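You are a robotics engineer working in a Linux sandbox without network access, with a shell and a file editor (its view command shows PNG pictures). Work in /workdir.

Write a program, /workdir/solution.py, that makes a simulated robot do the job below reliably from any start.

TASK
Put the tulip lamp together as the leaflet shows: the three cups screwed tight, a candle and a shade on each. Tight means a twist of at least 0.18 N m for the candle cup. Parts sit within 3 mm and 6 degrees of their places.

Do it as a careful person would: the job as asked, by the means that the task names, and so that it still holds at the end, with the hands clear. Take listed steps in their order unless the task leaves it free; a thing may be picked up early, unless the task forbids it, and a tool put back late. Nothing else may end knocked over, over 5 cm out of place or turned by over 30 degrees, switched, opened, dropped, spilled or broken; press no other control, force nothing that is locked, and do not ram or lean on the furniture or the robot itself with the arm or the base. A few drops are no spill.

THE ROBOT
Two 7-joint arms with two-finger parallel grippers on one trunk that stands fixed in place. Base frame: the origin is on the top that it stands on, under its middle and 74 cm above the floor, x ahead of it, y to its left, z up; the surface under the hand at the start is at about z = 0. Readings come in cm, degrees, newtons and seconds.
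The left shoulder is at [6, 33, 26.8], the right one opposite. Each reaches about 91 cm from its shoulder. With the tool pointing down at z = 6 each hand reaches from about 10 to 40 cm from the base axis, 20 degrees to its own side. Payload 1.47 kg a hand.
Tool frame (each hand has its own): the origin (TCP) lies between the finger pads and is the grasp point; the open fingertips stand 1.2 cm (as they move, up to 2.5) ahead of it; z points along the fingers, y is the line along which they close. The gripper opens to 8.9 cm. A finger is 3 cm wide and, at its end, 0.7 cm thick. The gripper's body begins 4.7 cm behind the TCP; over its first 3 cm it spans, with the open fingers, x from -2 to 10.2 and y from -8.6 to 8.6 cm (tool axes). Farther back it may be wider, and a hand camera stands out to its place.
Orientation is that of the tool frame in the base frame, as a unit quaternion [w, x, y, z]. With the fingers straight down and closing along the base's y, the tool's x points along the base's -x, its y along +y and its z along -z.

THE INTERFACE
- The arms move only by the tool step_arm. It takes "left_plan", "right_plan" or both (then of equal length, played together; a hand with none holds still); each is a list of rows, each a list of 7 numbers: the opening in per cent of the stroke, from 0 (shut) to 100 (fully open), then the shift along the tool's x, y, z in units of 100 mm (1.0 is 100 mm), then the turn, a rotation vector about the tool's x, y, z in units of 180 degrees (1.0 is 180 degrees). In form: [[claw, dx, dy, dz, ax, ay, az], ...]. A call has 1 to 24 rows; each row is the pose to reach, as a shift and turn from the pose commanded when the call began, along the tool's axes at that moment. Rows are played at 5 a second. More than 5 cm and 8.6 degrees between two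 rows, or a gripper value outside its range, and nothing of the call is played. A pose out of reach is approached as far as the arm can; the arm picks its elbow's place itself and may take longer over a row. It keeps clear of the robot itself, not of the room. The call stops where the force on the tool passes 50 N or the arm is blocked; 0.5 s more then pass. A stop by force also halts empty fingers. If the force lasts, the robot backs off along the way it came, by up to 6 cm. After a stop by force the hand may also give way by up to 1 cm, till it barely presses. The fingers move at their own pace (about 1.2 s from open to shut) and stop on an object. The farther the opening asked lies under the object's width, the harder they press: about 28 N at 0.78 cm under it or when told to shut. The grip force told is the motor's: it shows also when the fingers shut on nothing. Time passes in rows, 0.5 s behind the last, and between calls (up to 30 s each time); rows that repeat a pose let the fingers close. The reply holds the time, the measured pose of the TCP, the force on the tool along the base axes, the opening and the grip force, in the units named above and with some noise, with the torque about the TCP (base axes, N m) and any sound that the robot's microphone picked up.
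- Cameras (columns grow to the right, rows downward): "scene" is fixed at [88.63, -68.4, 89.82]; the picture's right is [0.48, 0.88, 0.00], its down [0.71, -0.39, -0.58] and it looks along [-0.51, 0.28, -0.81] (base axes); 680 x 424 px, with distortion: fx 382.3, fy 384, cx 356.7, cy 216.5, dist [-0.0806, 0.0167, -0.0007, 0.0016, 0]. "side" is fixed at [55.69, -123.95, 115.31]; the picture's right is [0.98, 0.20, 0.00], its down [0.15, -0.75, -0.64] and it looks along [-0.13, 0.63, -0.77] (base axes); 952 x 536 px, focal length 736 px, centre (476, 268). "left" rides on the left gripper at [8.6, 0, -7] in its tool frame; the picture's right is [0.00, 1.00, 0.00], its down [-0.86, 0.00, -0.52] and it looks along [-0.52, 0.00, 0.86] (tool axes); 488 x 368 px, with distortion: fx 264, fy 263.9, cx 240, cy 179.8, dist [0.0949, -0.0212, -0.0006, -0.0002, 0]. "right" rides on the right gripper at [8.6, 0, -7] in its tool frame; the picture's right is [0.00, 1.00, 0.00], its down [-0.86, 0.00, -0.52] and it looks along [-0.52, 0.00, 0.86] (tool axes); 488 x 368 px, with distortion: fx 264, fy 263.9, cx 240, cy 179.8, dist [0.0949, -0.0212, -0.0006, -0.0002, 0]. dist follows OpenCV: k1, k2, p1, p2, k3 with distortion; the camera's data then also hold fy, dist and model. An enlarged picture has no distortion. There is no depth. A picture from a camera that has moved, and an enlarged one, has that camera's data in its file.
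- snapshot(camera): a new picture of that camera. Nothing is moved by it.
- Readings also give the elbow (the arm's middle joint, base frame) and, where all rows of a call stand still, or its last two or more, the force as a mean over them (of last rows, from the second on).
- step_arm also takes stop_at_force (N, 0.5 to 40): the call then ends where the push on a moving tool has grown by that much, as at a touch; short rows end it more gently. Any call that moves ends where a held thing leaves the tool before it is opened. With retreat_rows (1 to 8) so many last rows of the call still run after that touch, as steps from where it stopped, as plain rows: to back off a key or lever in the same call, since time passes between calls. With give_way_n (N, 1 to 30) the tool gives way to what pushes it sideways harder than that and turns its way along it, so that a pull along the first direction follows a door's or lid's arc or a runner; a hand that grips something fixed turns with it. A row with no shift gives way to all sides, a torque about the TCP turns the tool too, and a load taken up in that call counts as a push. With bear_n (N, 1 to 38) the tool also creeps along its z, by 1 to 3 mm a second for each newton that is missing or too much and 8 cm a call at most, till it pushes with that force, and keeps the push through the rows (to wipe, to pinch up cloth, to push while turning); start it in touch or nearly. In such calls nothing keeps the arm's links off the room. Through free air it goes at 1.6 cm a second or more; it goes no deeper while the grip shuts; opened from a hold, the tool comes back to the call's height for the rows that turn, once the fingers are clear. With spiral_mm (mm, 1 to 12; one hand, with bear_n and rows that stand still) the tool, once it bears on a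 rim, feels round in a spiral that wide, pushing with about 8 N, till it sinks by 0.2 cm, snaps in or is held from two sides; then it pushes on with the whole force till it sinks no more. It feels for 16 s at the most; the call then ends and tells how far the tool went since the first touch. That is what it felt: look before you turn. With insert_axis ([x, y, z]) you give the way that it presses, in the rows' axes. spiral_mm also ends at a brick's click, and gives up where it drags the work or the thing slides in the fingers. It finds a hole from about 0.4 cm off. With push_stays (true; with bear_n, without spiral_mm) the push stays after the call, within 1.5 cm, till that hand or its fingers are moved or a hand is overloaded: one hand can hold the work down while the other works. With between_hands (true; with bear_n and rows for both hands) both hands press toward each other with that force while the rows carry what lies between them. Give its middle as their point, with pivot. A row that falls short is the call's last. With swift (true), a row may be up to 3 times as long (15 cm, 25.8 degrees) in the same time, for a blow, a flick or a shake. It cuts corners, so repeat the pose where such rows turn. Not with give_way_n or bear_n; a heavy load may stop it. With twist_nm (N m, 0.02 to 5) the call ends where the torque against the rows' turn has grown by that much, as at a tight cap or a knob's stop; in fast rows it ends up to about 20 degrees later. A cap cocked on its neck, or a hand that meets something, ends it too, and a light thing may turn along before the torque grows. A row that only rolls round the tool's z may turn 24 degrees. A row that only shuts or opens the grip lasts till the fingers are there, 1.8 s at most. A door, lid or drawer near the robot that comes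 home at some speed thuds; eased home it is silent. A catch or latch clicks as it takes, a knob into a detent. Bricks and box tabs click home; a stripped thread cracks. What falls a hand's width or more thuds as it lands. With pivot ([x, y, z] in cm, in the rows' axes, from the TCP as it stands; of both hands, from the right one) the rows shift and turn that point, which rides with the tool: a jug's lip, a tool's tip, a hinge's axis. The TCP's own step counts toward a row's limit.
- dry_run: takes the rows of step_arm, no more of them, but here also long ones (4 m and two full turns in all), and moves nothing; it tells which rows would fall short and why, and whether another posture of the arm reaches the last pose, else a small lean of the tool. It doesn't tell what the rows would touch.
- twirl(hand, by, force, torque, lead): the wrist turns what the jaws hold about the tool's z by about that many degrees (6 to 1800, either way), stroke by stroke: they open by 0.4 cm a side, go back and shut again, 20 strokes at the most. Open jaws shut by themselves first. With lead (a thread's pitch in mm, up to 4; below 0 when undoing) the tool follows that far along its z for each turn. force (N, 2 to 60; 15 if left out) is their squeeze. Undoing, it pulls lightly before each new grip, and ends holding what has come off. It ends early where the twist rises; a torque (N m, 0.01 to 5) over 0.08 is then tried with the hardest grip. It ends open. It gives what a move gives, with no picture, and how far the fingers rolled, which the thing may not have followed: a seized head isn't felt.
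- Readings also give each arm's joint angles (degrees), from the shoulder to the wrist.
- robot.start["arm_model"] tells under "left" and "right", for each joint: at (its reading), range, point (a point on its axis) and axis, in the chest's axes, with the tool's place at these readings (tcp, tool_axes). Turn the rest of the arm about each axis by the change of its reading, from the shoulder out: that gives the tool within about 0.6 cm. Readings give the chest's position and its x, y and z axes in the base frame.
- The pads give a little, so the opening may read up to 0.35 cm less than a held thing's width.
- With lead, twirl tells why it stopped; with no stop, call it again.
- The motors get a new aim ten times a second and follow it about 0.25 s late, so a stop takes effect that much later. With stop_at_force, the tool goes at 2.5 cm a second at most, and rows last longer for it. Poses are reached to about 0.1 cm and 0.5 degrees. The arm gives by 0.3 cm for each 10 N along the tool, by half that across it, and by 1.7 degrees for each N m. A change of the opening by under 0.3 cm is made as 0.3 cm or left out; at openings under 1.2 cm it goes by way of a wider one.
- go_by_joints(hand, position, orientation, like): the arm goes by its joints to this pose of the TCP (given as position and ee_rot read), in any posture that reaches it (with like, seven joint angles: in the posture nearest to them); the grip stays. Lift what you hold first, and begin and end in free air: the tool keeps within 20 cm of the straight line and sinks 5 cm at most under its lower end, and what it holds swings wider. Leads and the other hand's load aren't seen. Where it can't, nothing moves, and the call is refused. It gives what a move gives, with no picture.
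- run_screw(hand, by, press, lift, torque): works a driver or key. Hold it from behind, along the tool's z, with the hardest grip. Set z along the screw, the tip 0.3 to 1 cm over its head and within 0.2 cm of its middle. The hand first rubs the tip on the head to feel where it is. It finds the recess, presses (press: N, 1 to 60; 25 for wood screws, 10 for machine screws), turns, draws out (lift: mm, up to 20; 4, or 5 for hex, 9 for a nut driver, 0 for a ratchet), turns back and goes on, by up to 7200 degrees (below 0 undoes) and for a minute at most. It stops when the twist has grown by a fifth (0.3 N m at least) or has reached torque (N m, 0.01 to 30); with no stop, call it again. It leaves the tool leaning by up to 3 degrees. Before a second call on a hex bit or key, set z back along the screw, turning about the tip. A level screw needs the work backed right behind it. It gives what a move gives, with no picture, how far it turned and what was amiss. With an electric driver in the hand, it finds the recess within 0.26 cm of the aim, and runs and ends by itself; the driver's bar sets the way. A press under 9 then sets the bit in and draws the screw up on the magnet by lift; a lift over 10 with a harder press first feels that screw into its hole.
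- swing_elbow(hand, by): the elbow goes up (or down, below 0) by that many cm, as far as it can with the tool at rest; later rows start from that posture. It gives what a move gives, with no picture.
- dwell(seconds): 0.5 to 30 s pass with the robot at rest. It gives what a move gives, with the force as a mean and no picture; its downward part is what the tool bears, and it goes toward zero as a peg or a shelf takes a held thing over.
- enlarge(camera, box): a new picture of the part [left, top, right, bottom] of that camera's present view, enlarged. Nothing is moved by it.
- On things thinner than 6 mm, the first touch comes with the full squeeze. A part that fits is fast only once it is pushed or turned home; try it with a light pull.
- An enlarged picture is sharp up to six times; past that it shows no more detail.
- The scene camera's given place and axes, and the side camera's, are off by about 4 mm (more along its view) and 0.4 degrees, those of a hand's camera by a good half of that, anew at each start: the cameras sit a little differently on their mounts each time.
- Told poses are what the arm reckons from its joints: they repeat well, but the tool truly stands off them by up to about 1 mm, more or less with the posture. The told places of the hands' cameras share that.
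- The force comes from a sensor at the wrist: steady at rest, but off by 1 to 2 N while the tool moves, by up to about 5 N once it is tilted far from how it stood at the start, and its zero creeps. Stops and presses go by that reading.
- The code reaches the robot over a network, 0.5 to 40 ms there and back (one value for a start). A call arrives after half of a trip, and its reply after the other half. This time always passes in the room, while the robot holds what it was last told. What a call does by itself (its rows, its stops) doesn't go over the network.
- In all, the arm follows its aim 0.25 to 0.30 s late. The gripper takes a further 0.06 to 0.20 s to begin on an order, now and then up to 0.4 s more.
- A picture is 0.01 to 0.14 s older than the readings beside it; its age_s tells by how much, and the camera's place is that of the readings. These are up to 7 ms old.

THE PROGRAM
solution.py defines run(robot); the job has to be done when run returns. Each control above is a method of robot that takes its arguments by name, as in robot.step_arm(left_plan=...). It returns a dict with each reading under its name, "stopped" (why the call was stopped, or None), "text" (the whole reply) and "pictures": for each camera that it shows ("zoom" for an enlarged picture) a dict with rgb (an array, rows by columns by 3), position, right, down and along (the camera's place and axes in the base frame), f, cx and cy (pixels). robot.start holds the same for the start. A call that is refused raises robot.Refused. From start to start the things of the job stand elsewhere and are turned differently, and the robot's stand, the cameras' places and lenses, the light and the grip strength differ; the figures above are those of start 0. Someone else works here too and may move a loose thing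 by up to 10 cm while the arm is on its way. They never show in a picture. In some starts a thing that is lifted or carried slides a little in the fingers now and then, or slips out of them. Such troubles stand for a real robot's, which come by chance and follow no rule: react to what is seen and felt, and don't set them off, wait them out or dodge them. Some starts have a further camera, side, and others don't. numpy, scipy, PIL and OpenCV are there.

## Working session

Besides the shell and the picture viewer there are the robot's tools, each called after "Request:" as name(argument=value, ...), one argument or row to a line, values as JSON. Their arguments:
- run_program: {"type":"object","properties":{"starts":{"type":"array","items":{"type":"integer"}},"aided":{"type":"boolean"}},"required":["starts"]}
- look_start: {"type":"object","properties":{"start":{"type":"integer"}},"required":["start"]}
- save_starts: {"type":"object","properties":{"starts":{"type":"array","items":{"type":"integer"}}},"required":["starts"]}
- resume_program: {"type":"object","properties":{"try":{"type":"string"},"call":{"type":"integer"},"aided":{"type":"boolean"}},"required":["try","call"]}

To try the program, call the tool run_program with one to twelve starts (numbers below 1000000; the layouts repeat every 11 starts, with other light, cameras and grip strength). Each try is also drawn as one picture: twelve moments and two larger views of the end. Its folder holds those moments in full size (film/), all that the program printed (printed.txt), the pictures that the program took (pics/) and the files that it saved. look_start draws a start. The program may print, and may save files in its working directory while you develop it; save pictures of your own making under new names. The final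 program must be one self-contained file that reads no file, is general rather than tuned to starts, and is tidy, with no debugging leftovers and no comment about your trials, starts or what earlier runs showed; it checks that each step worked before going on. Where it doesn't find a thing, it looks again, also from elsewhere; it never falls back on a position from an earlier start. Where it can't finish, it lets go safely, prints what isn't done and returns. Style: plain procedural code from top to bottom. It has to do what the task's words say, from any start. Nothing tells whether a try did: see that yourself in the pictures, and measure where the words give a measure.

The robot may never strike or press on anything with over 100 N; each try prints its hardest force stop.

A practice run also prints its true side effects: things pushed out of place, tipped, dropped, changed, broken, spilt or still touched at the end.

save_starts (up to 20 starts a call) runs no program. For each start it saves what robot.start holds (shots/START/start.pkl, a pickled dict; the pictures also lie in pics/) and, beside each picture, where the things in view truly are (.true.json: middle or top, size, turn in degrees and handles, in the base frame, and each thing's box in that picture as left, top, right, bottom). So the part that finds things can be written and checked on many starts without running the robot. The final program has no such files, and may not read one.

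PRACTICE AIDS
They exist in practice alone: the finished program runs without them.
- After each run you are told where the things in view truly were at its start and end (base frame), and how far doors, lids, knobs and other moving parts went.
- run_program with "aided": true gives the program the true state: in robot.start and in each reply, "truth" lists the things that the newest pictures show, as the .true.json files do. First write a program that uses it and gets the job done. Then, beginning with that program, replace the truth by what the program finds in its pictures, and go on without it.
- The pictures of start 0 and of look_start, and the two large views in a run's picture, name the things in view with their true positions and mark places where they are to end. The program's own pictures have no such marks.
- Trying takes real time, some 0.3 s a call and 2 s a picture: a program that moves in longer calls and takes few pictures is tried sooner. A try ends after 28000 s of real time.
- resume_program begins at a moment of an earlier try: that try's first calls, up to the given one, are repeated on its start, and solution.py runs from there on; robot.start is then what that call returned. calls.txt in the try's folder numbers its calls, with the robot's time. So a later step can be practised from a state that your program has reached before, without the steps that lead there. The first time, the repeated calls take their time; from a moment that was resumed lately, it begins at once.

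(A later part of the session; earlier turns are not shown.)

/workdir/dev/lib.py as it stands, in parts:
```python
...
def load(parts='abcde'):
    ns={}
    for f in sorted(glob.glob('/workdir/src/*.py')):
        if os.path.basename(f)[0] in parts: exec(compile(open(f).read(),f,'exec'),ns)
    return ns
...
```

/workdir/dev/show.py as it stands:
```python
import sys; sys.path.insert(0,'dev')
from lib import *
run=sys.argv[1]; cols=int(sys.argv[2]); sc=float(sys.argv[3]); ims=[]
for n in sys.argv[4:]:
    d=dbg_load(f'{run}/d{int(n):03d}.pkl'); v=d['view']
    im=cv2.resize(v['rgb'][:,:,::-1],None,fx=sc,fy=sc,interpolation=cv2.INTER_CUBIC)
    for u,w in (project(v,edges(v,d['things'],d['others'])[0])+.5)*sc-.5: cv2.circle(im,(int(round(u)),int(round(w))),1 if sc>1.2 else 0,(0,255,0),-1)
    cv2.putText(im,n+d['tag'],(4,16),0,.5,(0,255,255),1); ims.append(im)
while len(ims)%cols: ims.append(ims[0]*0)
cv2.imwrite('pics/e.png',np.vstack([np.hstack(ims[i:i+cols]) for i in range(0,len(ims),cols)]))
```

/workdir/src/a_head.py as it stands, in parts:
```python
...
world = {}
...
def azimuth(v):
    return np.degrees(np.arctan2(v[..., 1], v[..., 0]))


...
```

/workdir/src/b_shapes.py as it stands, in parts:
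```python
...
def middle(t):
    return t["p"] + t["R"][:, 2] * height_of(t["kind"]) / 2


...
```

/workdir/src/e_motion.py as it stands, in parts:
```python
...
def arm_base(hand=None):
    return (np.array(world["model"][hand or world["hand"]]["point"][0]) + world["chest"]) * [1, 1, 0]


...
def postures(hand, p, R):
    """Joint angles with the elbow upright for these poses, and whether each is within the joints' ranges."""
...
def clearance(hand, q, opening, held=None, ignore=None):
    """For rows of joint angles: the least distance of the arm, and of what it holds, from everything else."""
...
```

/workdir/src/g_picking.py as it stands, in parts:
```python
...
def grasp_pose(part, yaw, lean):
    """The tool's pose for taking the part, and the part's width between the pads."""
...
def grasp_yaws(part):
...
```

Request:
run_program(
  starts=[22,23,24,27,28,29,30,31,32,37],
)

```text
start 22: the program ran to its end; ended at 930 s after 578 calls; force stops 0; side effects: none; picture: runs/020_start22/film.png
truly, at the start (base frame, cm): red stem middle [79.9, -43.1, 2.6], turned -57.0 degrees; brass collar middle [13.9, -28.2, 0.6], turned 6.0 degrees; brass branch middle [44.7, -21.7, 1.7], turned -52.0 degrees; drip dish middle [28.2, -48.0, 0.6], turned 164.0 degrees; white candle middle [29.4, -16.7, 3.5], turned 156.0 degrees; tulip shade middle [70.6, -41.3, 4.3], turned -55.0 degrees; drip dish middle [24.3, -12.4, 0.6], turned 72.0 degrees; white candle middle [51.0, -18.7, 3.5], turned 18.0 degrees; tulip shade middle [54.0, -34.0, 4.3], turned -51.0 degrees; drip dish middle [6.5, -13.6, 0.6], turned 19.0 degrees; white candle middle [59.2, -27.4, 3.5], turned 82.0 degrees; tulip shade middle [63.2, -54.0, 4.3], turned 163.0 degrees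; candle cup middle [23.8, -34.3, 1.8], turned 100.0 degrees; candle cup middle [27.9, -1.9, 1.8], turned 90.0 degrees; candle cup middle [13.4, 4.0, 1.8], turned -90.0 degrees; lamp leaflet middle [62.4, -9.3, 13.3], turned -50.0 degrees
truly, at the end (base frame, cm): red stem middle [35.6, -28.0, 4.6], turned -122.0 degrees; brass collar middle [35.6, -28.1, 7.8], turned -67.0 degrees; brass branch middle [35.5, -28.1, 10.1], turned 136.0 degrees; drip dish middle [35.5, -28.1, 12.4], turned 152.0 degrees; white candle middle [29.4, -22.2, 15.1], turned -118.0 degrees; tulip shade middle [29.5, -22.3, 16.4], turned 89.0 degrees; drip dish middle [41.7, -34.0, 10.0], turned -80.0 degrees; white candle middle [41.7, -33.9, 15.1], turned -29.0 degrees; tulip shade middle [41.8, -34.0, 16.4], turned -94.0 degrees; drip dish middle [29.3, -22.2, 10.0], turned 98.0 degrees; white candle middle [35.6, -28.1, 17.5], turned 33.0 degrees; tulip shade middle [35.6, -27.9, 18.8], turned 140.0 degrees; candle cup middle [29.4, -22.2, 11.6], turned -120.0 degrees; candle cup middle [35.6, -28.0, 14.0], turned -36.0 degrees; candle cup middle [41.7, -33.9, 11.6], turned 148.0 degrees; lamp foot middle [35.6, -28.0, 6.7], turned -45.0 degrees
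The lamp is together.

start 23: the program ran to its end; ended at 893 s after 542 calls; force stops 0; side effects: none; picture: runs/020_start23/film.png
truly, at the start (base frame, cm): red stem middle [48.2, -32.8, 2.6], turned -112.0 degrees; brass collar middle [9.7, -13.3, 0.6], turned -51.0 degrees; brass branch middle [48.3, -19.8, 1.7], turned -60.0 degrees; drip dish middle [26.4, -17.3, 0.6], turned 165.0 degrees; white candle middle [28.7, -43.8, 3.5], turned -103.0 degrees; tulip shade middle [55.6, -39.3, 4.3], turned 84.0 degrees; drip dish middle [21.4, -2.4, 0.6], turned -9.0 degrees; white candle middle [67.6, -22.8, 3.5], turned 160.0 degrees; tulip shade middle [67.4, -43.8, 4.3], turned 75.0 degrees; drip dish middle [13.3, -6.9, 0.6], turned -35.0 degrees; white candle middle [65.9, -59.0, 3.5], turned -49.0 degrees; tulip shade middle [43.0, -56.3, 4.3], turned 152.0 degrees; candle cup middle [2.6, -19.0, 1.8], turned 90.0 degrees; candle cup middle [9.4, 4.0, 1.8], turned -33.0 degrees; candle cup middle [32.0, -5.5, 1.8], turned 78.0 degrees; lamp leaflet middle [54.2, -0.5, 13.3], turned -51.0 degrees
truly, at the end (base frame, cm): red stem middle [35.5, -28.0, 4.6], turned -155.0 degrees; brass collar middle [35.6, -28.0, 7.8], turned -158.0 degrees; brass branch middle [35.5, -28.0, 10.1], turned -43.0 degrees; drip dish middle [29.3, -22.2, 10.0], turned -36.0 degrees; white candle middle [41.8, -33.8, 15.1], turned -121.0 degrees; tulip shade middle [29.4, -22.2, 16.4], turned -131.0 degrees; drip dish middle [35.5, -28.0, 12.4], turned -115.0 degrees; white candle middle [29.4, -22.2, 15.1], turned -27.0 degrees; tulip shade middle [41.8, -33.8, 16.4], turned 42.0 degrees; drip dish middle [41.8, -33.8, 10.0], turned -167.0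 degrees; white candle middle [35.5, -27.9, 17.5], turned -68.0 degrees; tulip shade middle [35.6, -27.9, 18.8], turned 142.0 degrees; candle cup middle [41.7, -33.8, 11.6], turned -142.0 degrees; candle cup middle [29.3, -22.2, 11.6], turned 3.0 degrees; candle cup middle [35.5, -28.0, 14.0], turned -39.0 degrees; lamp foot middle [35.5, -28.0, 6.7], turned -44.0 degrees
The lamp is together.

start 24: the program ran to its end; ended at 882 s after 531 calls; force stops 0; side effects: none; picture: runs/020_start24/film.png
truly, at the start (base frame, cm): red stem middle [5.0, 18.5, 2.6], turned 170.0 degrees; brass collar middle [55.3, 36.6, 0.6], turned 115.0 degrees; brass branch middle [36.6, 48.7, 1.7], turned 146.0 degrees; drip dish middle [45.6, 57.3, 0.6], turned -132.0 degrees; white candle middle [39.3, 19.4, 3.5], turned -31.0 degrees; tulip shade middle [26.6, 10.8, 4.3], turned -47.0 degrees; drip dish middle [19.4, 34.6, 0.6], turned 170.0 degrees; white candle middle [35.3, 13.5, 3.5], turned -133.0 degrees; tulip shade middle [18.5, 3.9, 4.3], turned 90.0 degrees; drip dish middle [78.1, 37.3, 0.6], turned 102.0 degrees; white candle middle [7.5, 8.3, 3.5], turned -108.0 degrees; tulip shade middle [31.8, -0.1, 4.3], turned 74.0 degrees; candle cup middle [46.8, 18.6, 1.8], turned 44.0 degrees; candle cup middle [62.9, 54.8, 1.8], turned 15.0 degrees; candle cup middle [44.6, 36.3, 1.8], turned 67.0 degrees; lamp leaflet middle [63.4, 10.9, 13.3], turned -128.0 degrees
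truly, at the end (base frame, cm): red stem middle [35.6, 28.1, 4.6], turned 39.0 degrees; brass collar middle [35.6, 28.1, 7.8], turned 152.0 degrees; brass branch middle [35.5, 28.1, 10.1], turned -136.0 degrees; drip dish middle [35.5, 28.1, 12.4], turned -120.0 degrees; white candle middle [35.6, 28.1, 17.5], turned 35.0 degrees; tulip shade middle [41.6, 34.0, 16.4], turned 75.0 degrees; drip dish middle [41.7, 34.0, 10.0], turned -169.0 degrees; white candle middle [29.4, 22.2, 15.1], turned 125.0 degrees; tulip shade middle [35.5, 28.1, 18.8], turned -159.0 degrees; drip dish middle [29.4, 22.2, 10.0], turned -64.0 degrees; white candle middle [41.6, 34.0, 15.1], turned -8.0 degrees; tulip shade middle [29.4, 22.1, 16.4], turned -9.0 degrees; candle cup middle [29.4, 22.2, 11.6], turned -86.0 degrees; candle cup middle [35.5, 28.1, 14.0], turned -9.0 degrees; candle cup middle [41.6, 34.0, 11.6], turned 100.0 degrees; lamp foot middle [35.5, 28.1, 6.7], turned -134.0 degrees
The lamp is together.

start 27: the program ran to its end; ended at 874 s after 540 calls; force stops 0; side effects: none; picture: runs/020_start27/film.png
truly, at the start (base frame, cm): red stem middle [49.0, -64.4, 2.6], turned 95.0 degrees; brass collar middle [38.1, -8.8, 0.6], turned 81.0 degrees; brass branch middle [57.1, -30.1, 1.7], turned -38.0 degrees; drip dish middle [45.3, -16.1, 0.6], turned 32.0 degrees; white candle middle [44.2, -57.3, 3.5], turned -5.0 degrees; tulip shade middle [53.2, -39.0, 4.3], turned 16.0 degrees; drip dish middle [25.5, -35.4, 0.6], turned -166.0 degrees; white candle middle [59.2, -63.4, 3.5], turned 2.0 degrees; tulip shade middle [31.2, -43.6, 4.3], turned -170.0 degrees; drip dish middle [19.1, 2.9, 0.6], turned -105.0 degrees; white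 candle middle [66.6, -60.3, 3.5], turned -53.0 degrees; tulip shade middle [72.6, -49.0, 4.3], turned 105.0 degrees; candle cup middle [13.2, -6.9, 1.8], turned 149.0 degrees; candle cup middle [30.6, -12.8, 1.8], turned -177.0 degrees; candle cup middle [24.2, -20.1, 1.8], turned -70.0 degrees; lamp leaflet middle [53.5, 0.0, 13.3], turned -52.0 degrees
truly, at the end (base frame, cm): red stem middle [35.5, -28.0, 4.6], turned 91.0 degrees; brass collar middle [35.5, -28.0, 7.8], turned 11.0 degrees; brass branch middle [35.5, -28.0, 10.1], turned -43.0 degrees; drip dish middle [41.7, -33.8, 10.0], turned -13.0 degrees; white candle middle [29.4, -22.1, 15.1], turned 164.0 degrees; tulip shade middle [29.4, -22.1, 16.4], turned 165.0 degrees; drip dish middle [29.3, -22.1, 10.0], turned 140.0 degrees; white candle middle [41.6, -33.9, 15.1], turned -12.0 degrees; tulip shade middle [35.5, -27.9, 18.8], turned 169.0 degrees; drip dish middle [35.5, -28.0, 12.4], turned 140.0 degrees; white candle middle [35.5, -28.0, 17.5], turned -73.0 degrees; tulip shade middle [41.7, -33.8, 16.4], turned 75.0 degrees; candle cup middle [41.7, -33.8, 11.6], turned -4.0 degrees; candle cup middle [35.5, -28.0, 14.0], turned 71.0 degrees; candle cup middle [29.3, -22.1, 11.6], turned -60.0 degrees; lamp foot middle [35.5, -28.0, 6.7], turned -44.0 degrees
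The lamp is together.

start 28: the program ran to its end; ended at 865 s after 534 calls; force stops 0; side effects: none; picture: runs/020_start28/film.png
truly, at the start (base frame, cm): red stem middle [64.5, -35.3, 2.6], turned 129.0 degrees; brass collar middle [16.0, -11.0, 0.6], turned -9.0 degrees; brass branch middle [44.7, -18.9, 1.7], turned 110.0 degrees; drip dish middle [21.4, -0.8, 0.6], turned 50.0 degrees; white candle middle [21.1, -37.5, 3.5], turned -38.0 degrees; tulip shade middle [52.0, -66.2, 4.3], turned 168.0 degrees; drip dish middle [24.9, -19.0, 0.6], turned 95.0 degrees; white candle middle [57.5, -59.1, 3.5], turned -159.0 degrees; tulip shade middle [36.3, -48.3, 4.3], turned -106.0 degrees; drip dish middle [10.5, -21.2, 0.6], turned -14.0 degrees; white candle middle [52.4, -56.3, 3.5], turned 87.0 degrees; tulip shade middle [51.6, -35.4, 4.3], turned -43.0 degrees; candle cup middle [55.8, -29.9, 1.8], turned -150.0 degrees; candle cup middle [13.0, 2.8, 1.8], turned 25.0 degrees; candle cup middle [32.8, -1.8, 1.8], turned 175.0 degrees; lamp leaflet middle [51.9, 0.0, 13.3], turned -45.0 degrees
truly, at the end (base frame, cm): red stem middle [35.5, -28.1, 4.6], turned 88.0 degrees; brass collar middle [35.5, -28.2, 7.8], turned -118.0 degrees; brass branch middle [35.5, -28.1, 10.1], turned 137.0 degrees; drip dish middle [35.5, -28.2, 12.4], turned -87.0 degrees; white candle middle [29.3, -22.3, 15.1], turned 85.0 degrees; tulip shade middle [29.4, -22.3, 16.4], turned -19.0 degrees; drip dish middle [41.8, -33.9, 10.0], turned 63.0 degrees; white candle middle [41.8, -33.9, 15.1], turned 154.0 degrees; tulip shade middle [41.8, -33.9, 16.4], turned -115.0 degrees; drip dish middle [29.2, -22.3, 10.0], turned 58.0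 degrees; white candle middle [35.5, -28.1, 17.5], turned 78.0 degrees; tulip shade middle [35.5, -28.1, 18.8], turned -39.0 degrees; candle cup middle [35.5, -28.1, 14.0], turned 91.0 degrees; candle cup middle [29.3, -22.4, 11.6], turned -16.0 degrees; candle cup middle [41.8, -33.9, 11.6], turned 10.0 degrees; lamp foot middle [35.5, -28.1, 6.7], turned -45.0 degrees
The lamp is together.

start 29: the program ran to its end; ended at 756 s after 446 calls; force stops 0; side effects: none; picture: runs/020_start29/film.png
truly, at the start (base frame, cm): red stem middle [62.8, -43.8, 2.6], turned 125.0 degrees; brass collar middle [19.7, 5.8, 0.6], turned 130.0 degrees; brass branch middle [43.5, -19.7, 1.7], turned -32.0 degrees; drip dish middle [25.8, -20.9, 0.6], turned 77.0 degrees; white candle middle [16.3, -23.8, 1.0], turned -57.0 degrees; tulip shade middle [30.9, -41.0, 4.3], turned -117.0 degrees; drip dish middle [13.5, -0.8, 0.6], turned 137.0 degrees; white candle middle [49.2, -54.3, 3.5], turned -3.0 degrees; tulip shade middle [58.3, -32.4, 4.3], turned -61.0 degrees; drip dish middle [18.3, -34.2, 0.6], turned 128.0 degrees; white candle middle [51.0, -39.0, 3.5], turned -110.0 degrees; tulip shade middle [53.9, -63.8, 4.3], turned -107.0 degrees; candle cup middle [33.7, -3.1, 1.8], turned 96.0 degrees; candle cup middle [11.6, 15.3, 1.8], turned -114.0 degrees; candle cup middle [27.2, 4.5, 1.8], turned 75.0 degrees; lamp leaflet middle [53.4, -0.6, 13.3], turned -43.0 degrees
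truly, at the end (base frame, cm): red stem middle [35.4, -28.0, 4.6], turned 94.0 degrees; brass collar middle [35.5, -28.0, 7.8], turned 62.0 degrees; brass branch middle [35.5, -28.0, 10.1], turned -43.0 degrees; drip dish middle [41.8, -33.8, 10.0], turned -29.0 degrees; white candle middle [16.3, -23.8, 1.0], turned -57.0 degrees; tulip shade middle [30.9, -41.0, 4.3], turned -117.0 degrees; drip dish middle [35.5, -28.0, 12.4], turned 137.0 degrees; white candle middle [41.7, -33.8, 15.1], turned -21.0 degrees; tulip shade middle [58.3, -32.4, 4.3], turned -61.0 degrees; drip dish middle [29.3, -22.2, 10.0], turned -2.0 degrees; white candle middle [35.5, -28.0, 17.5], turned -145.0 degrees; tulip shade middle [53.9, -63.8, 4.3], turned -107.0 degrees; candle cup middle [29.3, -22.2, 11.6], turned -150.0 degrees; candle cup middle [35.5, -28.0, 14.0], turned 106.0 degrees; candle cup middle [41.8, -33.8, 11.6], turned -74.0 degrees; lamp foot middle [35.5, -28.0, 6.7], turned -44.0 degrees
Not done: candle on post 1, shade on post -1, shade on post 1, shade on post 0

start 30: the program ran to its end; ended at 971 s after 604 calls; force stops 0; side effects: none; picture: runs/020_start30/film.png
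truly, at the start (base frame, cm): red stem middle [62.1, -33.0, 2.6], turned 84.0 degrees; brass collar middle [42.6, -12.0, 0.6], turned -7.0 degrees; brass branch middle [32.3, -42.0, 1.7], turned 144.0 degrees; drip dish middle [21.6, -18.5, 0.6], turned 101.0 degrees; white candle middle [38.1, -16.8, 3.5], turned 142.0 degrees; tulip shade middle [76.0, -34.3, 4.3], turned -59.0 degrees; drip dish middle [17.1, 12.5, 0.6], turned -70.0 degrees; white candle middle [27.7, -14.1, 3.5], turned -11.0 degrees; tulip shade middle [47.4, -18.9, 4.3], turned -52.0 degrees; drip dish middle [1.9, -18.3, 0.6], turned -72.0 degrees; white candle middle [56.3, -58.5, 3.5], turned 139.0 degrees; tulip shade middle [50.6, -28.9, 4.3], turned -16.0 degrees; candle cup middle [11.3, 1.4, 1.8], turned -12.0 degrees; candle cup middle [13.0, -25.2, 1.8], turned -14.0 degrees; candle cup middle [15.7, -6.5, 1.8], turned -26.0 degrees; lamp leaflet middle [55.4, 0.0, 13.3], turned -49.0 degrees
truly, at the end (base frame, cm): red stem middle [31.9, -24.5, 4.6], turned 42.0 degrees; brass collar middle [32.0, -24.5, 7.8], turned -143.0 degrees; brass branch middle [32.0, -24.5, 10.1], turned 138.0 degrees; drip dish middle [25.6, -18.7, 10.0], turned 121.0 degrees; white candle middle [38.3, -30.1, 15.1], turned 88.0 degrees; tulip shade middle [38.2, -30.1, 16.4], turned -100.0 degrees; drip dish middle [32.0, -24.5, 12.4], turned 173.0 degrees; white candle middle [25.7, -18.8, 15.1], turned 102.0 degrees; tulip shade middle [32.0, -24.4, 18.8], turned -113.0 degrees; drip dish middle [38.3, -30.2, 10.0], turned 101.0 degrees; white candle middle [32.0, -24.5, 17.5], turned 124.0 degrees; tulip shade middle [25.7, -18.8, 16.4], turned 136.0 degrees; candle cup middle [38.3, -30.1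, 11.6], turned -107.0 degrees; candle cup middle [25.6, -18.8, 11.6], turned 29.0 degrees; candle cup middle [32.0, -24.5, 14.0], turned 143.0 degrees; lamp foot middle [32.0, -24.5, 6.7], turned -44.0 degrees
The lamp is together.

start 31: the program ran to its end; ended at 1015 s after 648 calls; force stops 0; side effects: none; picture: runs/020_start31/film.png
truly, at the start (base frame, cm): red stem middle [79.0, -43.4, 2.6], turned -69.0 degrees; brass collar middle [18.8, 19.1, 0.6], turned 167.0 degrees; brass branch middle [44.3, -21.1, 1.7], turned -46.0 degrees; drip dish middle [28.2, -7.6, 0.6], turned 96.0 degrees; white candle middle [46.9, -35.7, 3.5], turned -104.0 degrees; tulip shade middle [34.6, -44.0, 4.3], turned 94.0 degrees; drip dish middle [19.7, -27.9, 0.6], turned -88.0 degrees; white candle middle [29.6, -36.8, 3.5], turned 101.0 degrees; tulip shade middle [59.9, -64.4, 4.3], turned -156.0 degrees; drip dish middle [17.1, 2.5, 0.6], turned 18.0 degrees; white candle middle [57.1, -27.0, 3.5], turned 101.0 degrees; tulip shade middle [68.0, -38.9, 4.3], turned -145.0 degrees; candle cup middle [20.2, -39.6, 1.8], turned 42.0 degrees; candle cup middle [11.5, -7.9, 1.8], turned -44.0 degrees; candle cup middle [27.2, -18.1, 1.8], turned -157.0 degrees; lamp leaflet middle [58.8, -3.3, 13.3], turned -56.0 degrees
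truly, at the end (base frame, cm): red stem middle [35.5, -28.1, 4.6], turned -107.0 degrees; brass collar middle [35.5, -28.1, 7.8], turned 46.0 degrees; brass branch middle [35.5, -28.1, 10.1], turned -45.0 degrees; drip dish middle [35.5, -28.0, 12.4], turned 2.0 degrees; white candle middle [29.5, -22.1, 15.1], turned 6.0 degrees; tulip shade middle [35.5, -28.0, 18.8], turned 56.0 degrees; drip dish middle [29.4, -22.1, 10.0], turned -45.0 degrees; white candle middle [41.6, -34.0, 15.1], turned 80.0 degrees; tulip shade middle [29.5, -22.0, 16.4], turned 10.0 degrees; drip dish middle [41.5, -34.1, 10.0], turned -84.0 degrees; white candle middle [35.5, -28.1, 17.5], turned 64.0 degrees; tulip shade middle [41.6, -34.1, 16.4], turned 175.0 degrees; candle cup middle [29.5, -22.1, 11.6], turned -168.0 degrees; candle cup middle [35.5, -28.0, 14.0], turned 164.0 degrees; candle cup middle [41.6, -34.1, 11.6], turned 35.0 degrees; lamp foot middle [35.5, -28.0, 6.7], turned -45.0 degrees
The lamp is together.

start 32: the program ran to its end; ended at 174 s after 178 calls; force stops 0; side effects: none; picture: runs/020_start32/film.png
truly, at the start (base frame, cm): red stem middle [27.2, -8.4, 2.6], turned -122.0 degrees; brass collar middle [41.8, 54.0, 0.6], turned 164.0 degrees; brass branch middle [38.3, 15.5, 1.7], turned -132.0 degrees; drip dish middle [34.9, 49.9, 0.6], turned 75.0 degrees; white candle middle [17.2, 26.6, 3.5], turned -40.0 degrees; tulip shade middle [22.2, 40.1, 4.3], turned -98.0 degrees; drip dish middle [57.4, 56.1, 0.6], turned 108.0 degrees; white candle middle [25.3, 8.7, 3.5], turned -64.0 degrees; tulip shade middle [23.0, 1.6, 4.3], turned -30.0 degrees; drip dish middle [73.4, 49.0, 0.6], turned 24.0 degrees;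 white candle middle [10.8, 23.5, 3.5], turned 83.0 degrees; tulip shade middle [3.9, 9.8, 4.3], turned 141.0 degrees; candle cup middle [45.4, 44.0, 1.8], turned -94.0 degrees; candle cup middle [62.0, 44.0, 1.8], turned -55.0 degrees; candle cup middle [48.3, 36.1, 1.8], turned -45.0 degrees; lamp leaflet middle [62.1, 6.2, 13.3], turned -121.0 degrees
truly, at the end (base frame, cm): red stem middle [35.6, 28.1, 4.6], turned -19.0 degrees; brass collar middle [35.5, 28.1, 7.8], turned 178.0 degrees; brass branch middle [35.2, 18.5, 1.4], turned -133.0 degrees; drip dish middle [34.9, 49.9, 0.6], turned 75.0 degrees; white candle middle [17.2, 26.6, 3.5], turned -40.0 degrees; tulip shade middle [22.2, 40.1, 4.3], turned -98.0 degrees; drip dish middle [57.4, 56.1, 0.6], turned 108.0 degrees; white candle middle [25.3, 8.7, 3.5], turned -64.0 degrees; tulip shade middle [23.0, 1.6, 4.3], turned -30.0 degrees; drip dish middle [73.4, 49.0, 0.6], turned 24.0 degrees; white candle middle [10.8, 23.5, 3.5], turned 83.0 degrees; tulip shade middle [3.9, 9.8, 4.3], turned 141.0 degrees; candle cup middle [45.4, 44.0, 1.8], turned -94.0 degrees; candle cup middle [62.0, 44.0, 1.8], turned -55.0 degrees; candle cup middle [48.3, 36.1, 1.8], turned -45.0 degrees; lamp foot middle [35.6, 28.1, 6.7], turned -135.0 degrees
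Not done: branch on post 0, dish on post 0, dish on post -1, dish on post 1, cup on post 0, cup on post -1, cup on post 1, candle on post 0, candle on post -1, candle on post 1, shade on post -1, shade on post 1, shade on post 0

start 37: the program ran to its end; ended at 903 s after 564 calls; force stops 0; side effects: none; picture: runs/020_start37/film.png
truly, at the start (base frame, cm): red stem middle [11.3, -1.9, 2.6], turned 119.0 degrees; brass collar middle [67.0, 43.9, 0.6], turned 123.0 degrees; brass branch middle [41.3, 14.1, 1.7], turned -127.0 degrees; drip dish middle [31.8, 48.4, 0.6], turned -117.0 degrees; white candle middle [14.2, -8.5, 3.5], turned -114.0 degrees; tulip shade middle [27.4, 0.2, 4.3], turned -41.0 degrees; drip dish middle [53.1, 25.3, 0.6], turned 105.0 degrees; white candle middle [30.6, -16.2, 3.5], turned 146.0 degrees; tulip shade middle [-4.3, 20.6, 4.3], turned -155.0 degrees; drip dish middle [22.3, 32.9, 0.6], turned -153.0 degrees; white candle middle [37.2, 30.4, 3.5], turned -134.0 degrees; tulip shade middle [3.5, -9.9, 4.3], turned -119.0 degrees; candle cup middle [45.7, 34.5, 1.8], turned 178.0 degrees; candle cup middle [17.5, 26.6, 1.8], turned -50.0 degrees; candle cup middle [58.9, 50.7, 1.8], turned -159.0 degrees; lamp leaflet middle [51.8, -1.1, 13.3], turned -138.0 degrees
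truly, at the end (base frame, cm): red stem middle [28.3, 21.4, 4.6], turned 168.0 degrees; brass collar middle [28.4, 21.4, 7.8], turned 155.0 degrees; brass branch middle [28.4, 21.4, 10.1], turned -137.0 degrees; drip dish middle [22.1, 15.6, 10.0], turned 77.0 degrees; white candle middle [28.4, 21.4, 17.5], turned 9.0 degrees; tulip shade middle [22.2, 15.6, 16.4], turned -120.0 degrees; drip dish middle [28.4, 21.4, 12.4], turned 157.0 degrees; white candle middle [22.2, 15.6, 15.1], turned 133.0 degrees; tulip shade middle [28.4, 21.3, 18.8], turned 18.0 degrees; drip dish middle [34.6, 27.2, 10.0], turned -138.0 degrees; white candle middle [34.6, 27.2, 15.1], turned -116.0 degrees; tulip shade middle [34.6, 27.2, 16.4], turned 42.0 degrees; candle cup middle [22.1, 15.6, 11.6], turned 11.0 degrees; candle cup middle [34.6, 27.2, 11.6], turned 37.0 degrees; candle cup middle [28.3, 21.4, 14.0], turned -169.0 degrees; lamp foot middle [28.3, 21.4, 6.7], turned -135.0 degrees
The lamp is together.
```

```bash
cd /workdir; sed -n '/collar is on/,$p' runs/020_start32/log.txt | cut -c1-170; echo; sed -n '/candle is on post -1/,$p' runs/020_start29/log.txt | cut -c1-170; echo; for s in 22 23 24 27 28 29 30 31 37; do echo "== $s"; grep -E "slipped|could not|no longer|not |refused|stopped|seems|seat2" runs/020_start$s/log.txt | cut -c1-150; done
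```

```text
  136.8  the collar is on post 0
  136.8  taking the branch at [38.5 15.5  1.7] lean 0
  141.4    [18] confirm branch 0.76 0.96 [-0.  0.  0.]
  145.6    [19] confirm branch 0.81 0.95 [-0.03 -0.03  0.  ]
  148.8  the branch has slipped out

  736.4  the candle is on post -1
  736.4  taking the candle at [ 15.8 -24.1   1. ] lean -35
  742.4    [94] confirm candle 0.9 1.0 [-0.03 -0.04  0.  ]
  742.4  could not take the candle: no room for the hand

== 22
== 23
== 24
  227.8    [35] seat2 dish 0.72 [-0.02  0.03  0.  ] 0.4
== 27
  114.6  could not take the collar: it is not between the fingers
  222.9  the dish has slipped out
== 28
  540.5  the cup has slipped out
== 29
  230.0  the dish is no longer at [ 11.1 -49.4]
  742.4  could not take the candle: no room for the hand
== 30
  119.7  the collar has slipped out
  493.4  the cup has slipped out
== 31
  200.7  could not take the branch: the fingers did not get down to it
  210.2  the branch is no longer at [ 44.3 -21.1]
  629.1  the cup has slipped out
  646.1  could not take the cup: it is not between the fingers
  685.6  could not take the cup: no room for the hand
== 37
  220.9    [42] seat2 dish 0.77 [-0.25  0.14  0.08] 0.5
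  791.5  the arm refused a move: it found no way there; nothing moved
  815.0  the arm refused a move: it found no way there; nothing moved
  815.0  the arm refused a move: it found no way there; nothing moved
  815.0  the arm refused a move: it found no way there; nothing moved
```

View /workdir/runs/020_start32/film.png

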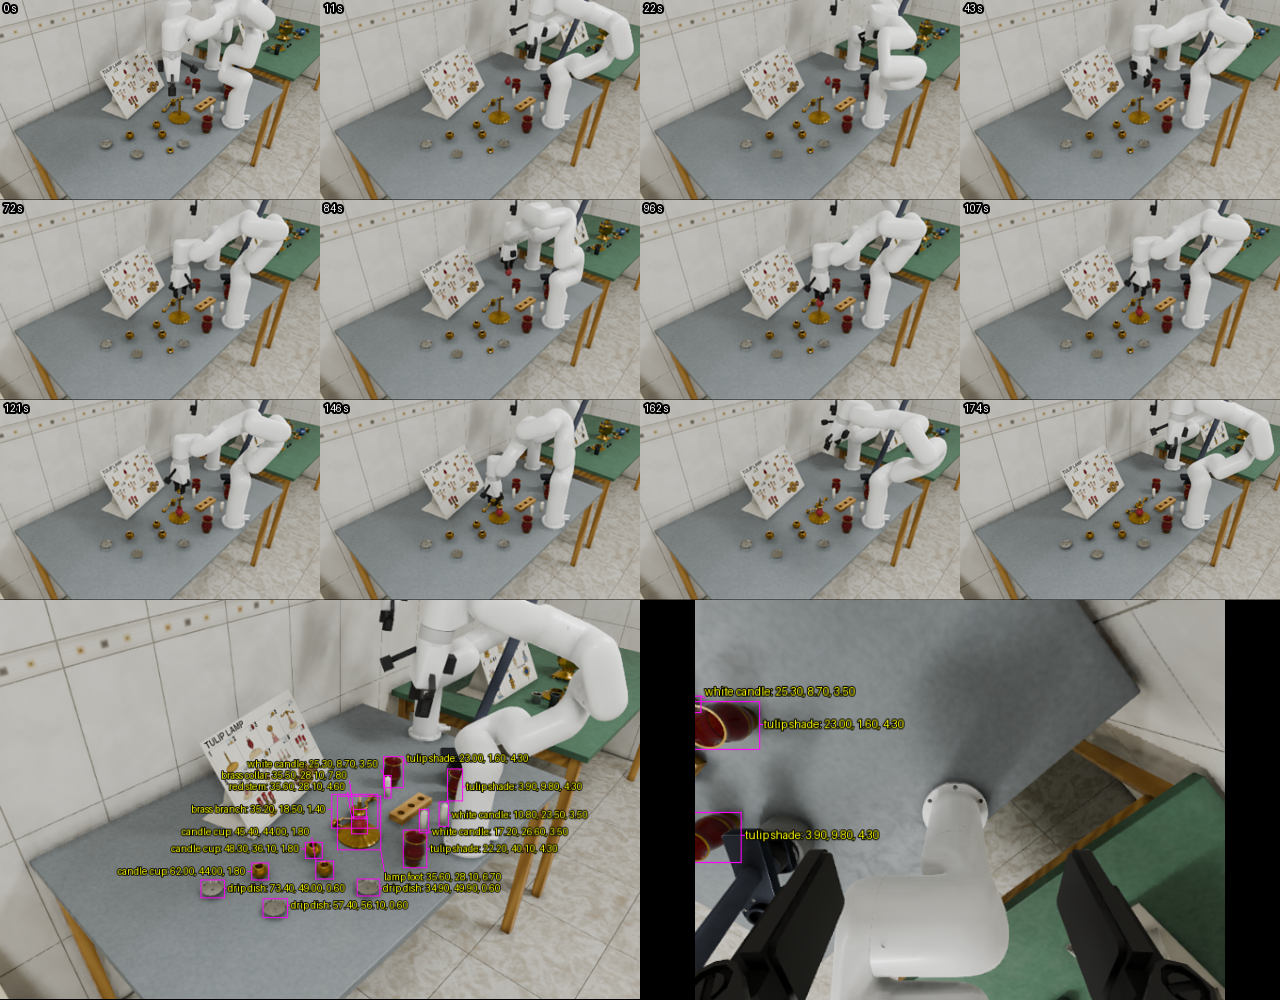

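```bash
cd /workdir/dev; python show.py 020_start29 1 1.5 94; cat > t2.py <<'EOF'
from lib import *
keep,steps=pickle.load(open('/workdir/runs/020_start29/state11.pkl','rb')); world.update(keep); print(steps[0])
print([(t['kind'],middle(t).round(1).tolist(),t['R'][:,2].round(2).tolist()) for t in world['loose']])
part=[t for t in world['loose'] if t['kind']=='candle'][0]
print('bearing',azimuth(middle(part)-arm_base()),'axis',azimuth(part['R'][:,2]))
for yaw in grasp_yaws(part):
  for lean in (-35,-30,-24,-16,-8,0,8,16,24,32,42,52,60):
    p,R,w=grasp_pose(part,yaw,lean)
    q,ok=postures('right',np.array([p-s*R[:,2] for s in (7,3,0)]),np.array([R]*3))
    print(round(yaw),lean,clearance('right',q,3.0,ignore=part).round(1),ok,q[-1].round(0))
EOF
python t2.py
```

```text
('candle', 1)
[('shade', [53.9, -63.8, 4.2], [0.0, 0.0, 1.0]), ('shade', [58.3, -32.4, 4.2], [0.0, 0.0, 1.0]), ('shade', [31.0, -41.2, 4.2], [0.0, 0.0, 1.0]), ('block', [46.7, -44.6, 1.1], [0.0, 0.0, 1.0]), ('candle', [15.8, -24.1, 1.0], [-0.84, -0.54, 0.0])]
bearing 42.23911668583893 axis -147.226998133227
-147 -35 [ -7.3 -11.5  -6.9] [False False False] [163. -75.   0. 205. -23.  87. -40.]
-147 -30 [ -7.9 -12.2  -7.4] [False False False] [ 96. -59.   0. 203. -41.  41. -83.]
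-147 -24 [ -8.3 -11.9  -9.5] [False False False] [ -18.  -35.    0.  210.  -66.  -20. -164.]
-147 -16 [-11.4  -7.   -6. ] [False False False] [  50.  -89.    0.  202.   -5.   59. -160.]
-147 -8 [-5.3 -8.4 -5.9] [False False False] [  45.  -95.    0.  201.   -2.   69. -167.]
-147 0 [-5.2 -5.9 -5.9] [False False False] [  42.  -96.    0.  201.    0.   75. -170.]
-147 8 [-1.5 -2.9 -3.8] [False False False] [  41.  -52.    0.  191.    2.   49. -173.]
-147 16 [ 0.4 -0.6 -1.9] [False False False] [  40.  -36.    0.  184.    3.   48. -175.]
-147 24 [ 2.6  1.2 -0.3] [False False False] [  39.  -23.    0.  176.    3.   51. -176.]
-147 32 [1.3 0.9 1.1] [False False False] [  38.  -12.    0.  169.    3.   55. -177.]
-147 42 [-0.8 -0.7 -0.5] [False False False] [  37.   -0.    0.  160.    4.   62. -178.]
-147 52 [-1.9 -2.2 -1.7] [False False False] [  37.   11.    0.  152.    3.   69. -179.]
-147 60 [-2.8 -2.6 -1.9] [False False False] [  37.   20.    0.  145.    3.   75. -179.]
33 -35 [0.7 0.5 0.5] [ True  True  True] [ 38.  -8.   0. 166.   4.  57.   2.]
33 -30 [0.6 0.3 1.5] [ True  True  True] [ 38. -15.   0. 171.   3.  54.   3.]
33 -24 [ 0.8  0.  -0.3] [ True  True  True] [ 39. -23.   0. 176.   3.  51.   4.]
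33 -16 [ 1.  -0.6 -1.9] [ True False False] [ 40. -36.   0. 184.   3.  48.   5.]
33 -8 [-0.9 -2.9 -3.8] [False False False] [ 41. -52.   0. 191.   2.  49.   7.]
33 0 [-5.2 -5.9 -5.9] [False False False] [ 42. -97.   0. 201.   0.  76.  10.]
33 8 [-5.3 -8.3 -5.9] [False False False] [ 45. -94.   0. 201.  -2.  69.  13.]
33 16 [-11.4  -7.   -6. ] [False False False] [ 50. -90.   0. 202.  -5.  59.  20.]
33 24 [ -8.3 -11.9  -9.4] [False False False] [-18. -35.   0. 210. -65. -20.  15.]
33 32 [ -7.7 -11.   -7.7] [False False False] [111. -43.   0. 202. -51.  40. 124.]
33 42 [-10.4  -7.9  -7.6] [False False False] [-179.  -46.    0.  202.  -20.   70.  163.]
33 52 [-6.6 -7.  -7.4] [False False False] [-165.  -57.    0.  203.  -14.   87.  170.]
33 60 [-6.7 -8.  -7.4] [False False False] [-172.   -7.    0.  192.  -26.   55. -177.]Traceback (most recent call last):
  File "/workdir/dev/show.py", line 5, in <module>
    d=dbg_load(f'{run}/d{int(n):03d}.pkl'); v=d['view']
  File "/workdir/dev/lib.py", line 52, in dbg_load
    d=pickle.load(open(f,'rb')); k=d['view']; world['mount']=d['mount']
                  ~~~~^^^^^^^^
FileNotFoundError: [Errno 2] No such file or directory: '020_start29/d094.pkl'
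```

View /workdir/pics/e.png

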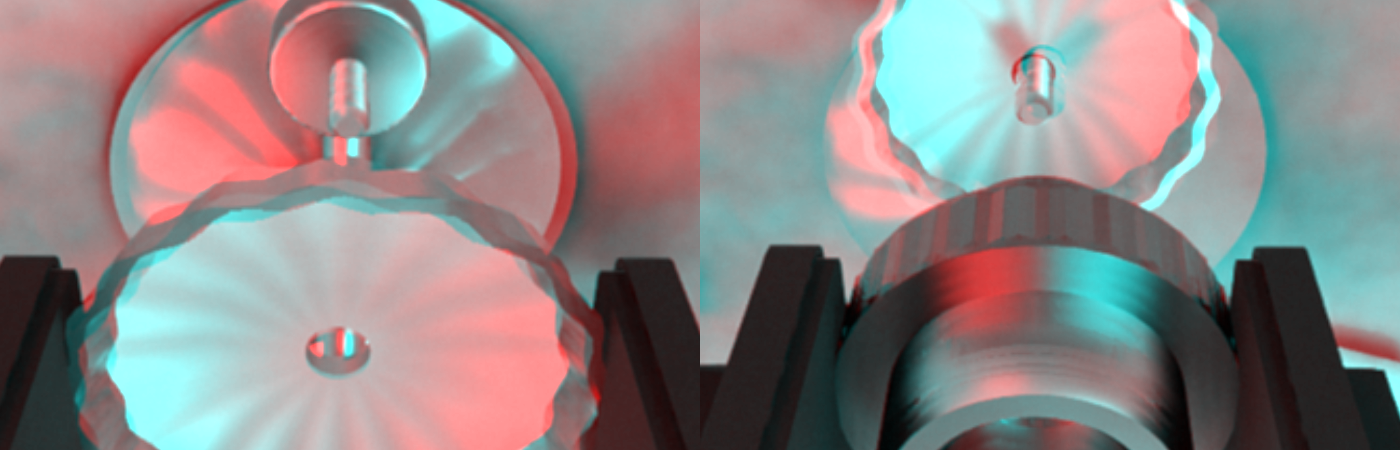

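```bash
cd /workdir; awk '$1>185 && $1<232' runs/020_start31/log.txt | cut -c1-150; echo; awk '$1>618 && $1<730' runs/020_start31/log.txt | cut -c1-190; echo; awk '$1>195 && $1<222 || $1>780 && $1<830' runs/020_start37/log.txt | cut -c1-150; echo; awk '$1>100 && $1<135' runs/020_start27/log.txt | cut -c1-150
```

```text
  186.6    [19] bear  None short -0.04 [-0.5 -0.5  4.3] [ 35.59 -28.12   7.19]
  191.0    [20] track foot 0.86 [-0.02  0.02  0.  ] 135.7
  191.0    [21] seat collar 0.93 [-0.02 -0.05  0.  ] 0.2
  191.0  the collar is on post 0
  191.0  taking the branch at [ 44.3 -21.1   1.7] lean 0
  196.3    [22] confirm branch 0.78 0.96 [ 0. -0.  0.]
  200.7  could not take the branch: the fingers did not get down to it
  203.4  taking the branch at [ 44.3 -21.1   1.7] lean 0
  210.2  the branch is no longer at [ 44.3 -21.1]
  210.2  taking the branch at [ 46.9 -26.9   1.7] lean 0
  218.2    [23] confirm branch 0.78 0.95 [-0.02  0.    0.  ]
  222.3    [24] confirm branch 0.81 0.94 [-0.01  0.02  0.  ]
  228.9    [25] held branch 0.77 0.77 [-0.03 -0.    3.34] (array([-0.02, -0.02,  3.33]), array([-0. ,  0.2, -0.1])) (array([ 0.01, -0.  ,  3.3 ]), arr
  228.9    [26] lamp foot 0.85 [-0.02 -0.04  0.  ] 135.7

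  620.9    [76] confirm cup 0.9 1.0 [-0.03  0.04  0.  ]
  625.3    [77] confirm cup 0.87 1.0 [0.   0.07 0.  ]
  629.1  the cup has slipped out
  636.4  taking the cup at [ 23.6 -43.5   1.8] lean -16
  642.0    [78] confirm cup 0.64 1.0 [-0.19  0.05  0.  ]
  646.1    [79] confirm cup 0.38 1.0 [-0.23 -0.38  0.  ]
  646.1  could not take the cup: it is not between the fingers
  653.7  taking the cup at [ 23.6 -43.9   1.8] lean -16
  659.1    [80] confirm cup 0.67 1.0 [-0.05 -0.05  0.  ]
  663.2    [81] confirm cup 0.45 1.0 [-0.05  0.05  0.  ]
  674.3    [82] held cup 0.44 0.67 [0.4  0.01 3.36] (array([ 0.07, -0.13,  3.34]), array([ 0. , -0.2,  0. ])) (array([-1.42, -0.05,  3.6 ]), array([  0.8, -24.7,  -0.2]))
  682.2  taking the cup at [ 27.5 -15.    1.8] lean 0
  685.6    [83] confirm cup 0.93 1.0 [-0.1  -0.42  0.  ]
  685.6  could not take the cup: no room for the hand
  685.6  taking the cup at [ 27.4 -16.1   1.8] lean -16
  689.6    [84] confirm cup 0.94 1.0 [ 0.01 -0.03  0.  ]
  693.9    [85] confirm cup 0.9 1.0 [-0.    0.01  0.  ]
  699.0    [86] held cup 0.91 0.91 [0.57 0.   3.28] (array([0.56, 0.  , 3.24]), array([-0.1, -0.1,  0. ])) (array([0.58, 0.  , 3.22]), array([-0.2, -0.1, -0. ]))
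  707.7  taking the cup at [ 27.4 -15.    1.8] lean 0
  711.2    [87] confirm cup 0.93 1.0 [ 0.   -0.03  0.  ]
  715.5    [88] confirm cup 0.93 1.0 [-0.03  0.    0.  ]
  723.4    [89] held cup 0.87 0.87 [-0.07 -0.    3.8 ] (array([-0.05, -0.01,  3.77]), array([-0.,  0., -0.])) (array([-0.03, -0.01,  3.75]), array([-0. ,  0.1,  0. ]))
  723.4    [90] prelamp  [-0.03  0.04  0.  ] 135.8
  723.4    [91] lamp foot 0.81 [-0.03  0.04  0.  ] 135.8
  728.9    [92] lower  False short 0.05 [ 0.6 -0.2  0.5] [ 29.49 -22.2   10.1 ]

  196.4    [34] confirm dish 0.86 1.0 [-0.02 -0.02  0.  ]
  200.6    [35] confirm dish 0.83 1.0 [-0.01 -0.01  0.  ]
  211.4    [36] held dish 0.75 0.74 [-0.03  0.    2.38] (array([0.01, 0.02, 2.37]), array([ 0.2, -0.6, -0. ])) (array([0.05, 0.01, 2.34]), array([ 1.1
  211.4    [37] prelamp  [0.01 0.03 0.  ] 42.7
  211.4    [38] lamp foot 0.85 [0.01 0.05 0.  ] 42.7
  217.4    [39] lower  True short -0.01 [ 0.2 -0.2 -0.4] [22.24 15.26  9.42]
  220.9    [40] track foot 0.74 [ 0.03 -0.02  0.  ] 44.6
  220.9    [41] seat dish 0.62 [-0.05  0.05  0.04] 0.1
  220.9    [42] seat2 dish 0.77 [-0.25  0.14  0.08] 0.5
  220.9  the dish is on post -1
  220.9  taking the dish at [22.3 32.8  0.6] lean -30
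  782.3    [116] confirm shade 0.91 0.65 [-0.01 -0.03  0.  ]
  791.5  the arm refused a move: it found no way there; nothing moved
  796.0    [117] held shade 0.93 0.93 [0.57 0.01 5.48] (array([0.57, 0.01, 5.47]), array([ 0.1,  0.5, -0. ])) (array([0.58, 0.  , 5.41]), array([0.2, 
  800.7  taking the shade at [  6.  -13.    4.2] lean 0
  806.6    [118] confirm shade 0.94 1.0 [-0.    0.02  0.  ]
  811.3    [119] confirm shade 0.83 0.86 [ 0.11 -0.01  0.  ]
  815.0  the arm refused a move: it found no way there; nothing moved
  815.0  the arm refused a move: it found no way there; nothing moved
  815.0  the arm refused a move: it found no way there; nothing moved
  822.7    [120] held shade 0.86 0.86 [-0.04  0.01  6.4 ] (array([0.03, 0.03, 6.32]), array([-0. , -0.2,  0. ])) (array([0.06, 0.04, 6.27]), array([-0
  822.7    [121] lamp foot 0.84 [-0.04 -0.01  0.  ] 42.9

  100.3    [8] lower  True short 0.03 [ 0.1 -0.1 -1.5] [ 35.55 -27.97   2.08]
  104.4    [9] track foot 0.87 [0.04 0.04 0.  ] 136.0
  104.4    [10] seat stem 0.82 [-0.01  0.02  0.1 ] 0.1
  104.4  the stem is on post 0
  104.4  taking the collar at [38.2 -8.8  0.6] lean 0
  109.8    [11] confirm collar 0.98 1.0 [-0.04 -0.02  0.  ]
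  114.6    [12] confirm collar 0.08 1.0 [ 0.42 -0.22  0.  ]
  114.6  could not take the collar: it is not between the fingers
  122.0  taking the collar at [ 37.9 -17.5   0.6] lean 0
  126.8    [13] confirm collar 0.94 1.0 [-0.   -0.03  0.  ]
  130.8    [14] confirm collar 0.93 1.0 [-0.01  0.02  0.  ]
```

```bash
cd /workdir; cat > dev/stats.py <<'EOF'
import sys,re,glob,numpy as np,collections
def nums(s): return [float(x) for x in re.findall(r'-?\d+\.?\d*(?:e[-+]?\d+)?',s)]
seat=collections.defaultdict(list); low=collections.Counter(); bears=collections.Counter(); track=[]; held=collections.defaultdict(list); lamp=collections.defaultdict(list)
for f in sorted(glob.glob(f'/workdir/runs/{sys.argv[1]}_start*/log.txt')):
    kind=None; nb=0; turns=[]; foot=''
    for l in open(f):
        m=re.match(r'\s*([\d.]+)\s+\[(\d+)\] (\w+) (\w*) (.*)',l)
        if 'turned by' in l: turns.append(l.split('by ')[1].split('.')[0]+('T' if 'torque' in l else ''))
        if not m: continue
        tag,k,rest=m.group(3,4,5); v=nums(rest)
        if tag=='foot': foot=rest[rest.index('mount'):]
        if tag=='held': kind=k; nb=0; held[k].append([v[0],v[1]-v[0],v[5]-v[2],v[6],v[7]-v[4],v[9]])
        if tag=='seat': seat[k].append(v[:5]); low[k]+=1
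        if tag=='lamp': lamp[kind].append(v[:3])
        if tag=='track': track.append([v[0],np.hypot(v[1],v[2]),kind=='cup'])
        if tag=='bear':
            nb+=1; bears[kind,nb]+=1
    print(f.split('/')[-2],foot,' '.join(turns))
np.set_printoptions(precision=2,suppress=True,linewidth=200)
for k in seat: a=np.array(seat[k]); h=np.array(held[k]); L=np.array(lamp[k]); print(f'{k:7s} seat min',a.min(0),'max',a.max(0),'| held min',h.min(0),'max',h.max(0),'| lamp',L[:,0].min(),np.abs(L[:,1:]).max(),'| n',low[k],'bears',[bears[k,i] for i in range(1,9) if bears[k,i]])
t=np.array(track); print('track match min',t[:,0].min(),'shift noncup',np.percentile(t[t[:,2]==0,1],[50,90,100]),'cup',np.percentile(t[t[:,2]==1,1],[50,90,100]))
EOF
python dev/stats.py 020
```

```text
020_start22 mount [-1.34 -0.48  2.27 -0.11 -0.02 -0.01] match 0.88 [0.92, 0.93, 0.94, 0.93] 1060 37T 1020 63T 1082T
020_start23 mount [-0.01 -0.97  0.15 -0.18  0.03 -0.08] match 0.85 [0.86, 0.91, 0.92, 0.91] 1060 37T 1020 62T 1082T
020_start24 mount [-2.48  0.13 -8.4  -0.11  0.1   0.06] match 0.79 [0.92, 0.91, 0.91, 0.85] 1109T 1000 84T 1089T
020_start27 mount [ 1.51  2.69  0.64  0.15  0.02 -0.11] match 0.86 [0.87, 0.91, 0.93, 0.92] 1050 46T 1020 62T 1082T
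020_start28 mount [ 0.35  1.9   3.45  0.03  0.14 -0.24] match 0.84 [0.87, 0.91, 0.91, 0.91] 1060 47T 1020 63T 1083T
020_start29 mount [-1.62  1.94 -5.38 -0.11 -0.13  0.27] match 0.86 [0.89, 0.92, 0.92, 0.92] 1060 36T 1020 62T 1082T
020_start30 mount [ 1.19 -2.08  5.43 -0.18  0.1  -0.15] match 0.79 [0.86, 0.89, 0.92, 0.89] 1040 62T 1060 30T 1081T
020_start31 mount [-2.08  1.13  1.93 -0.4   0.06 -0.13] match 0.88 [0.92, 0.92, 0.94, 0.93] 1050 47T 1020 63T 1082T
020_start32 mount [-2.67  1.25 -0.73 -0.35 -0.06 -0.13] match 0.86 [0.93, 0.93, 0.93, 0.91] 
020_start37 mount [ 3.28  0.91  1.21  0.04 -0.04  0.09] match 0.78 [0.88, 0.93, 0.92, 0.88] 1088T 1020 62T 1083T
stem    seat min [ 0.76 -0.05 -0.05  0.04  0.1 ] max [0.86 0.01 0.02 0.13 0.4 ] | held min [ 0.76 -0.01 -0.04 -0.05 -0.05 -0.7 ] max [0.88 0.02 0.19 0.07 0.03 1.1 ] | lamp 0.82 0.1 | n 10 bears [4]
collar  seat min [ 0.88 -0.05 -0.07  0.    0.  ] max [0.93 0.02 0.01 0.09 0.4 ] | held min [ 0.87 -0.01 -0.1  -0.02 -0.04 -0.4 ] max [0.91 0.   0.07 0.03 0.   0.1 ] | lamp 0.88 0.08 | n 10 bears [3, 1]
branch  seat min [ 0.72 -0.04 -0.05 -0.07  0.1 ] max [0.76 0.03 0.02 0.03 0.5 ] | held min [ 0.74 -0.01 -0.06 -0.03 -0.03 -0.2 ] max [0.78 0.03 0.07 0.04 0.01 0.2 ] | lamp 0.8 0.06 | n 9 bears [5]
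dish    seat min [ 0.62 -0.07 -0.06 -0.05  0.1 ] max [0.79 0.04 0.07 0.07 0.6 ] | held min [ 0.68 -0.01 -0.07 -0.05 -0.02 -1.2 ] max [ 0.86  0.05  0.12  0.08  0.01 -0.1 ] | lamp 0.73 0.09 | n 27 bears []
cup     seat min [ 0.77 -0.14 -0.07 -0.09  0.  ] max [0.94 0.11 0.05 0.08 0.5 ] | held min [ 0.44  0.   -0.33 -0.13 -0.1  -0.3 ] max [0.91 0.23 0.09 0.05 0.02 1.  ] | lamp 0.72 0.1 | n 27 bears [4]
candle  seat min [ 0.87 -0.04 -0.05  0.06  0.  ] max [0.94 0.07 0.11 0.23 0.6 ] | held min [ 0.69 -0.09 -0.05 -0.05 -0.02  0.4 ] max [0.85 0.02 0.09 0.06 0.01 1.5 ] | lamp 0.78 0.07 | n 26 bears [7]
shade   seat min [ 0.89 -0.05 -0.09  0.09  0.  ] max [0.94 0.08 0.05 0.19 0.3 ] | held min [ 0.73  0.   -0.1  -0.08 -0.09 -0.8 ] max [0.93 0.13 0.19 0.11 0.05 0.7 ] | lamp 0.81 0.07 | n 24 bears [11]
track match min 0.69 shift noncup [0.05 0.1  0.15] cup [0.06 0.16 0.36]
```

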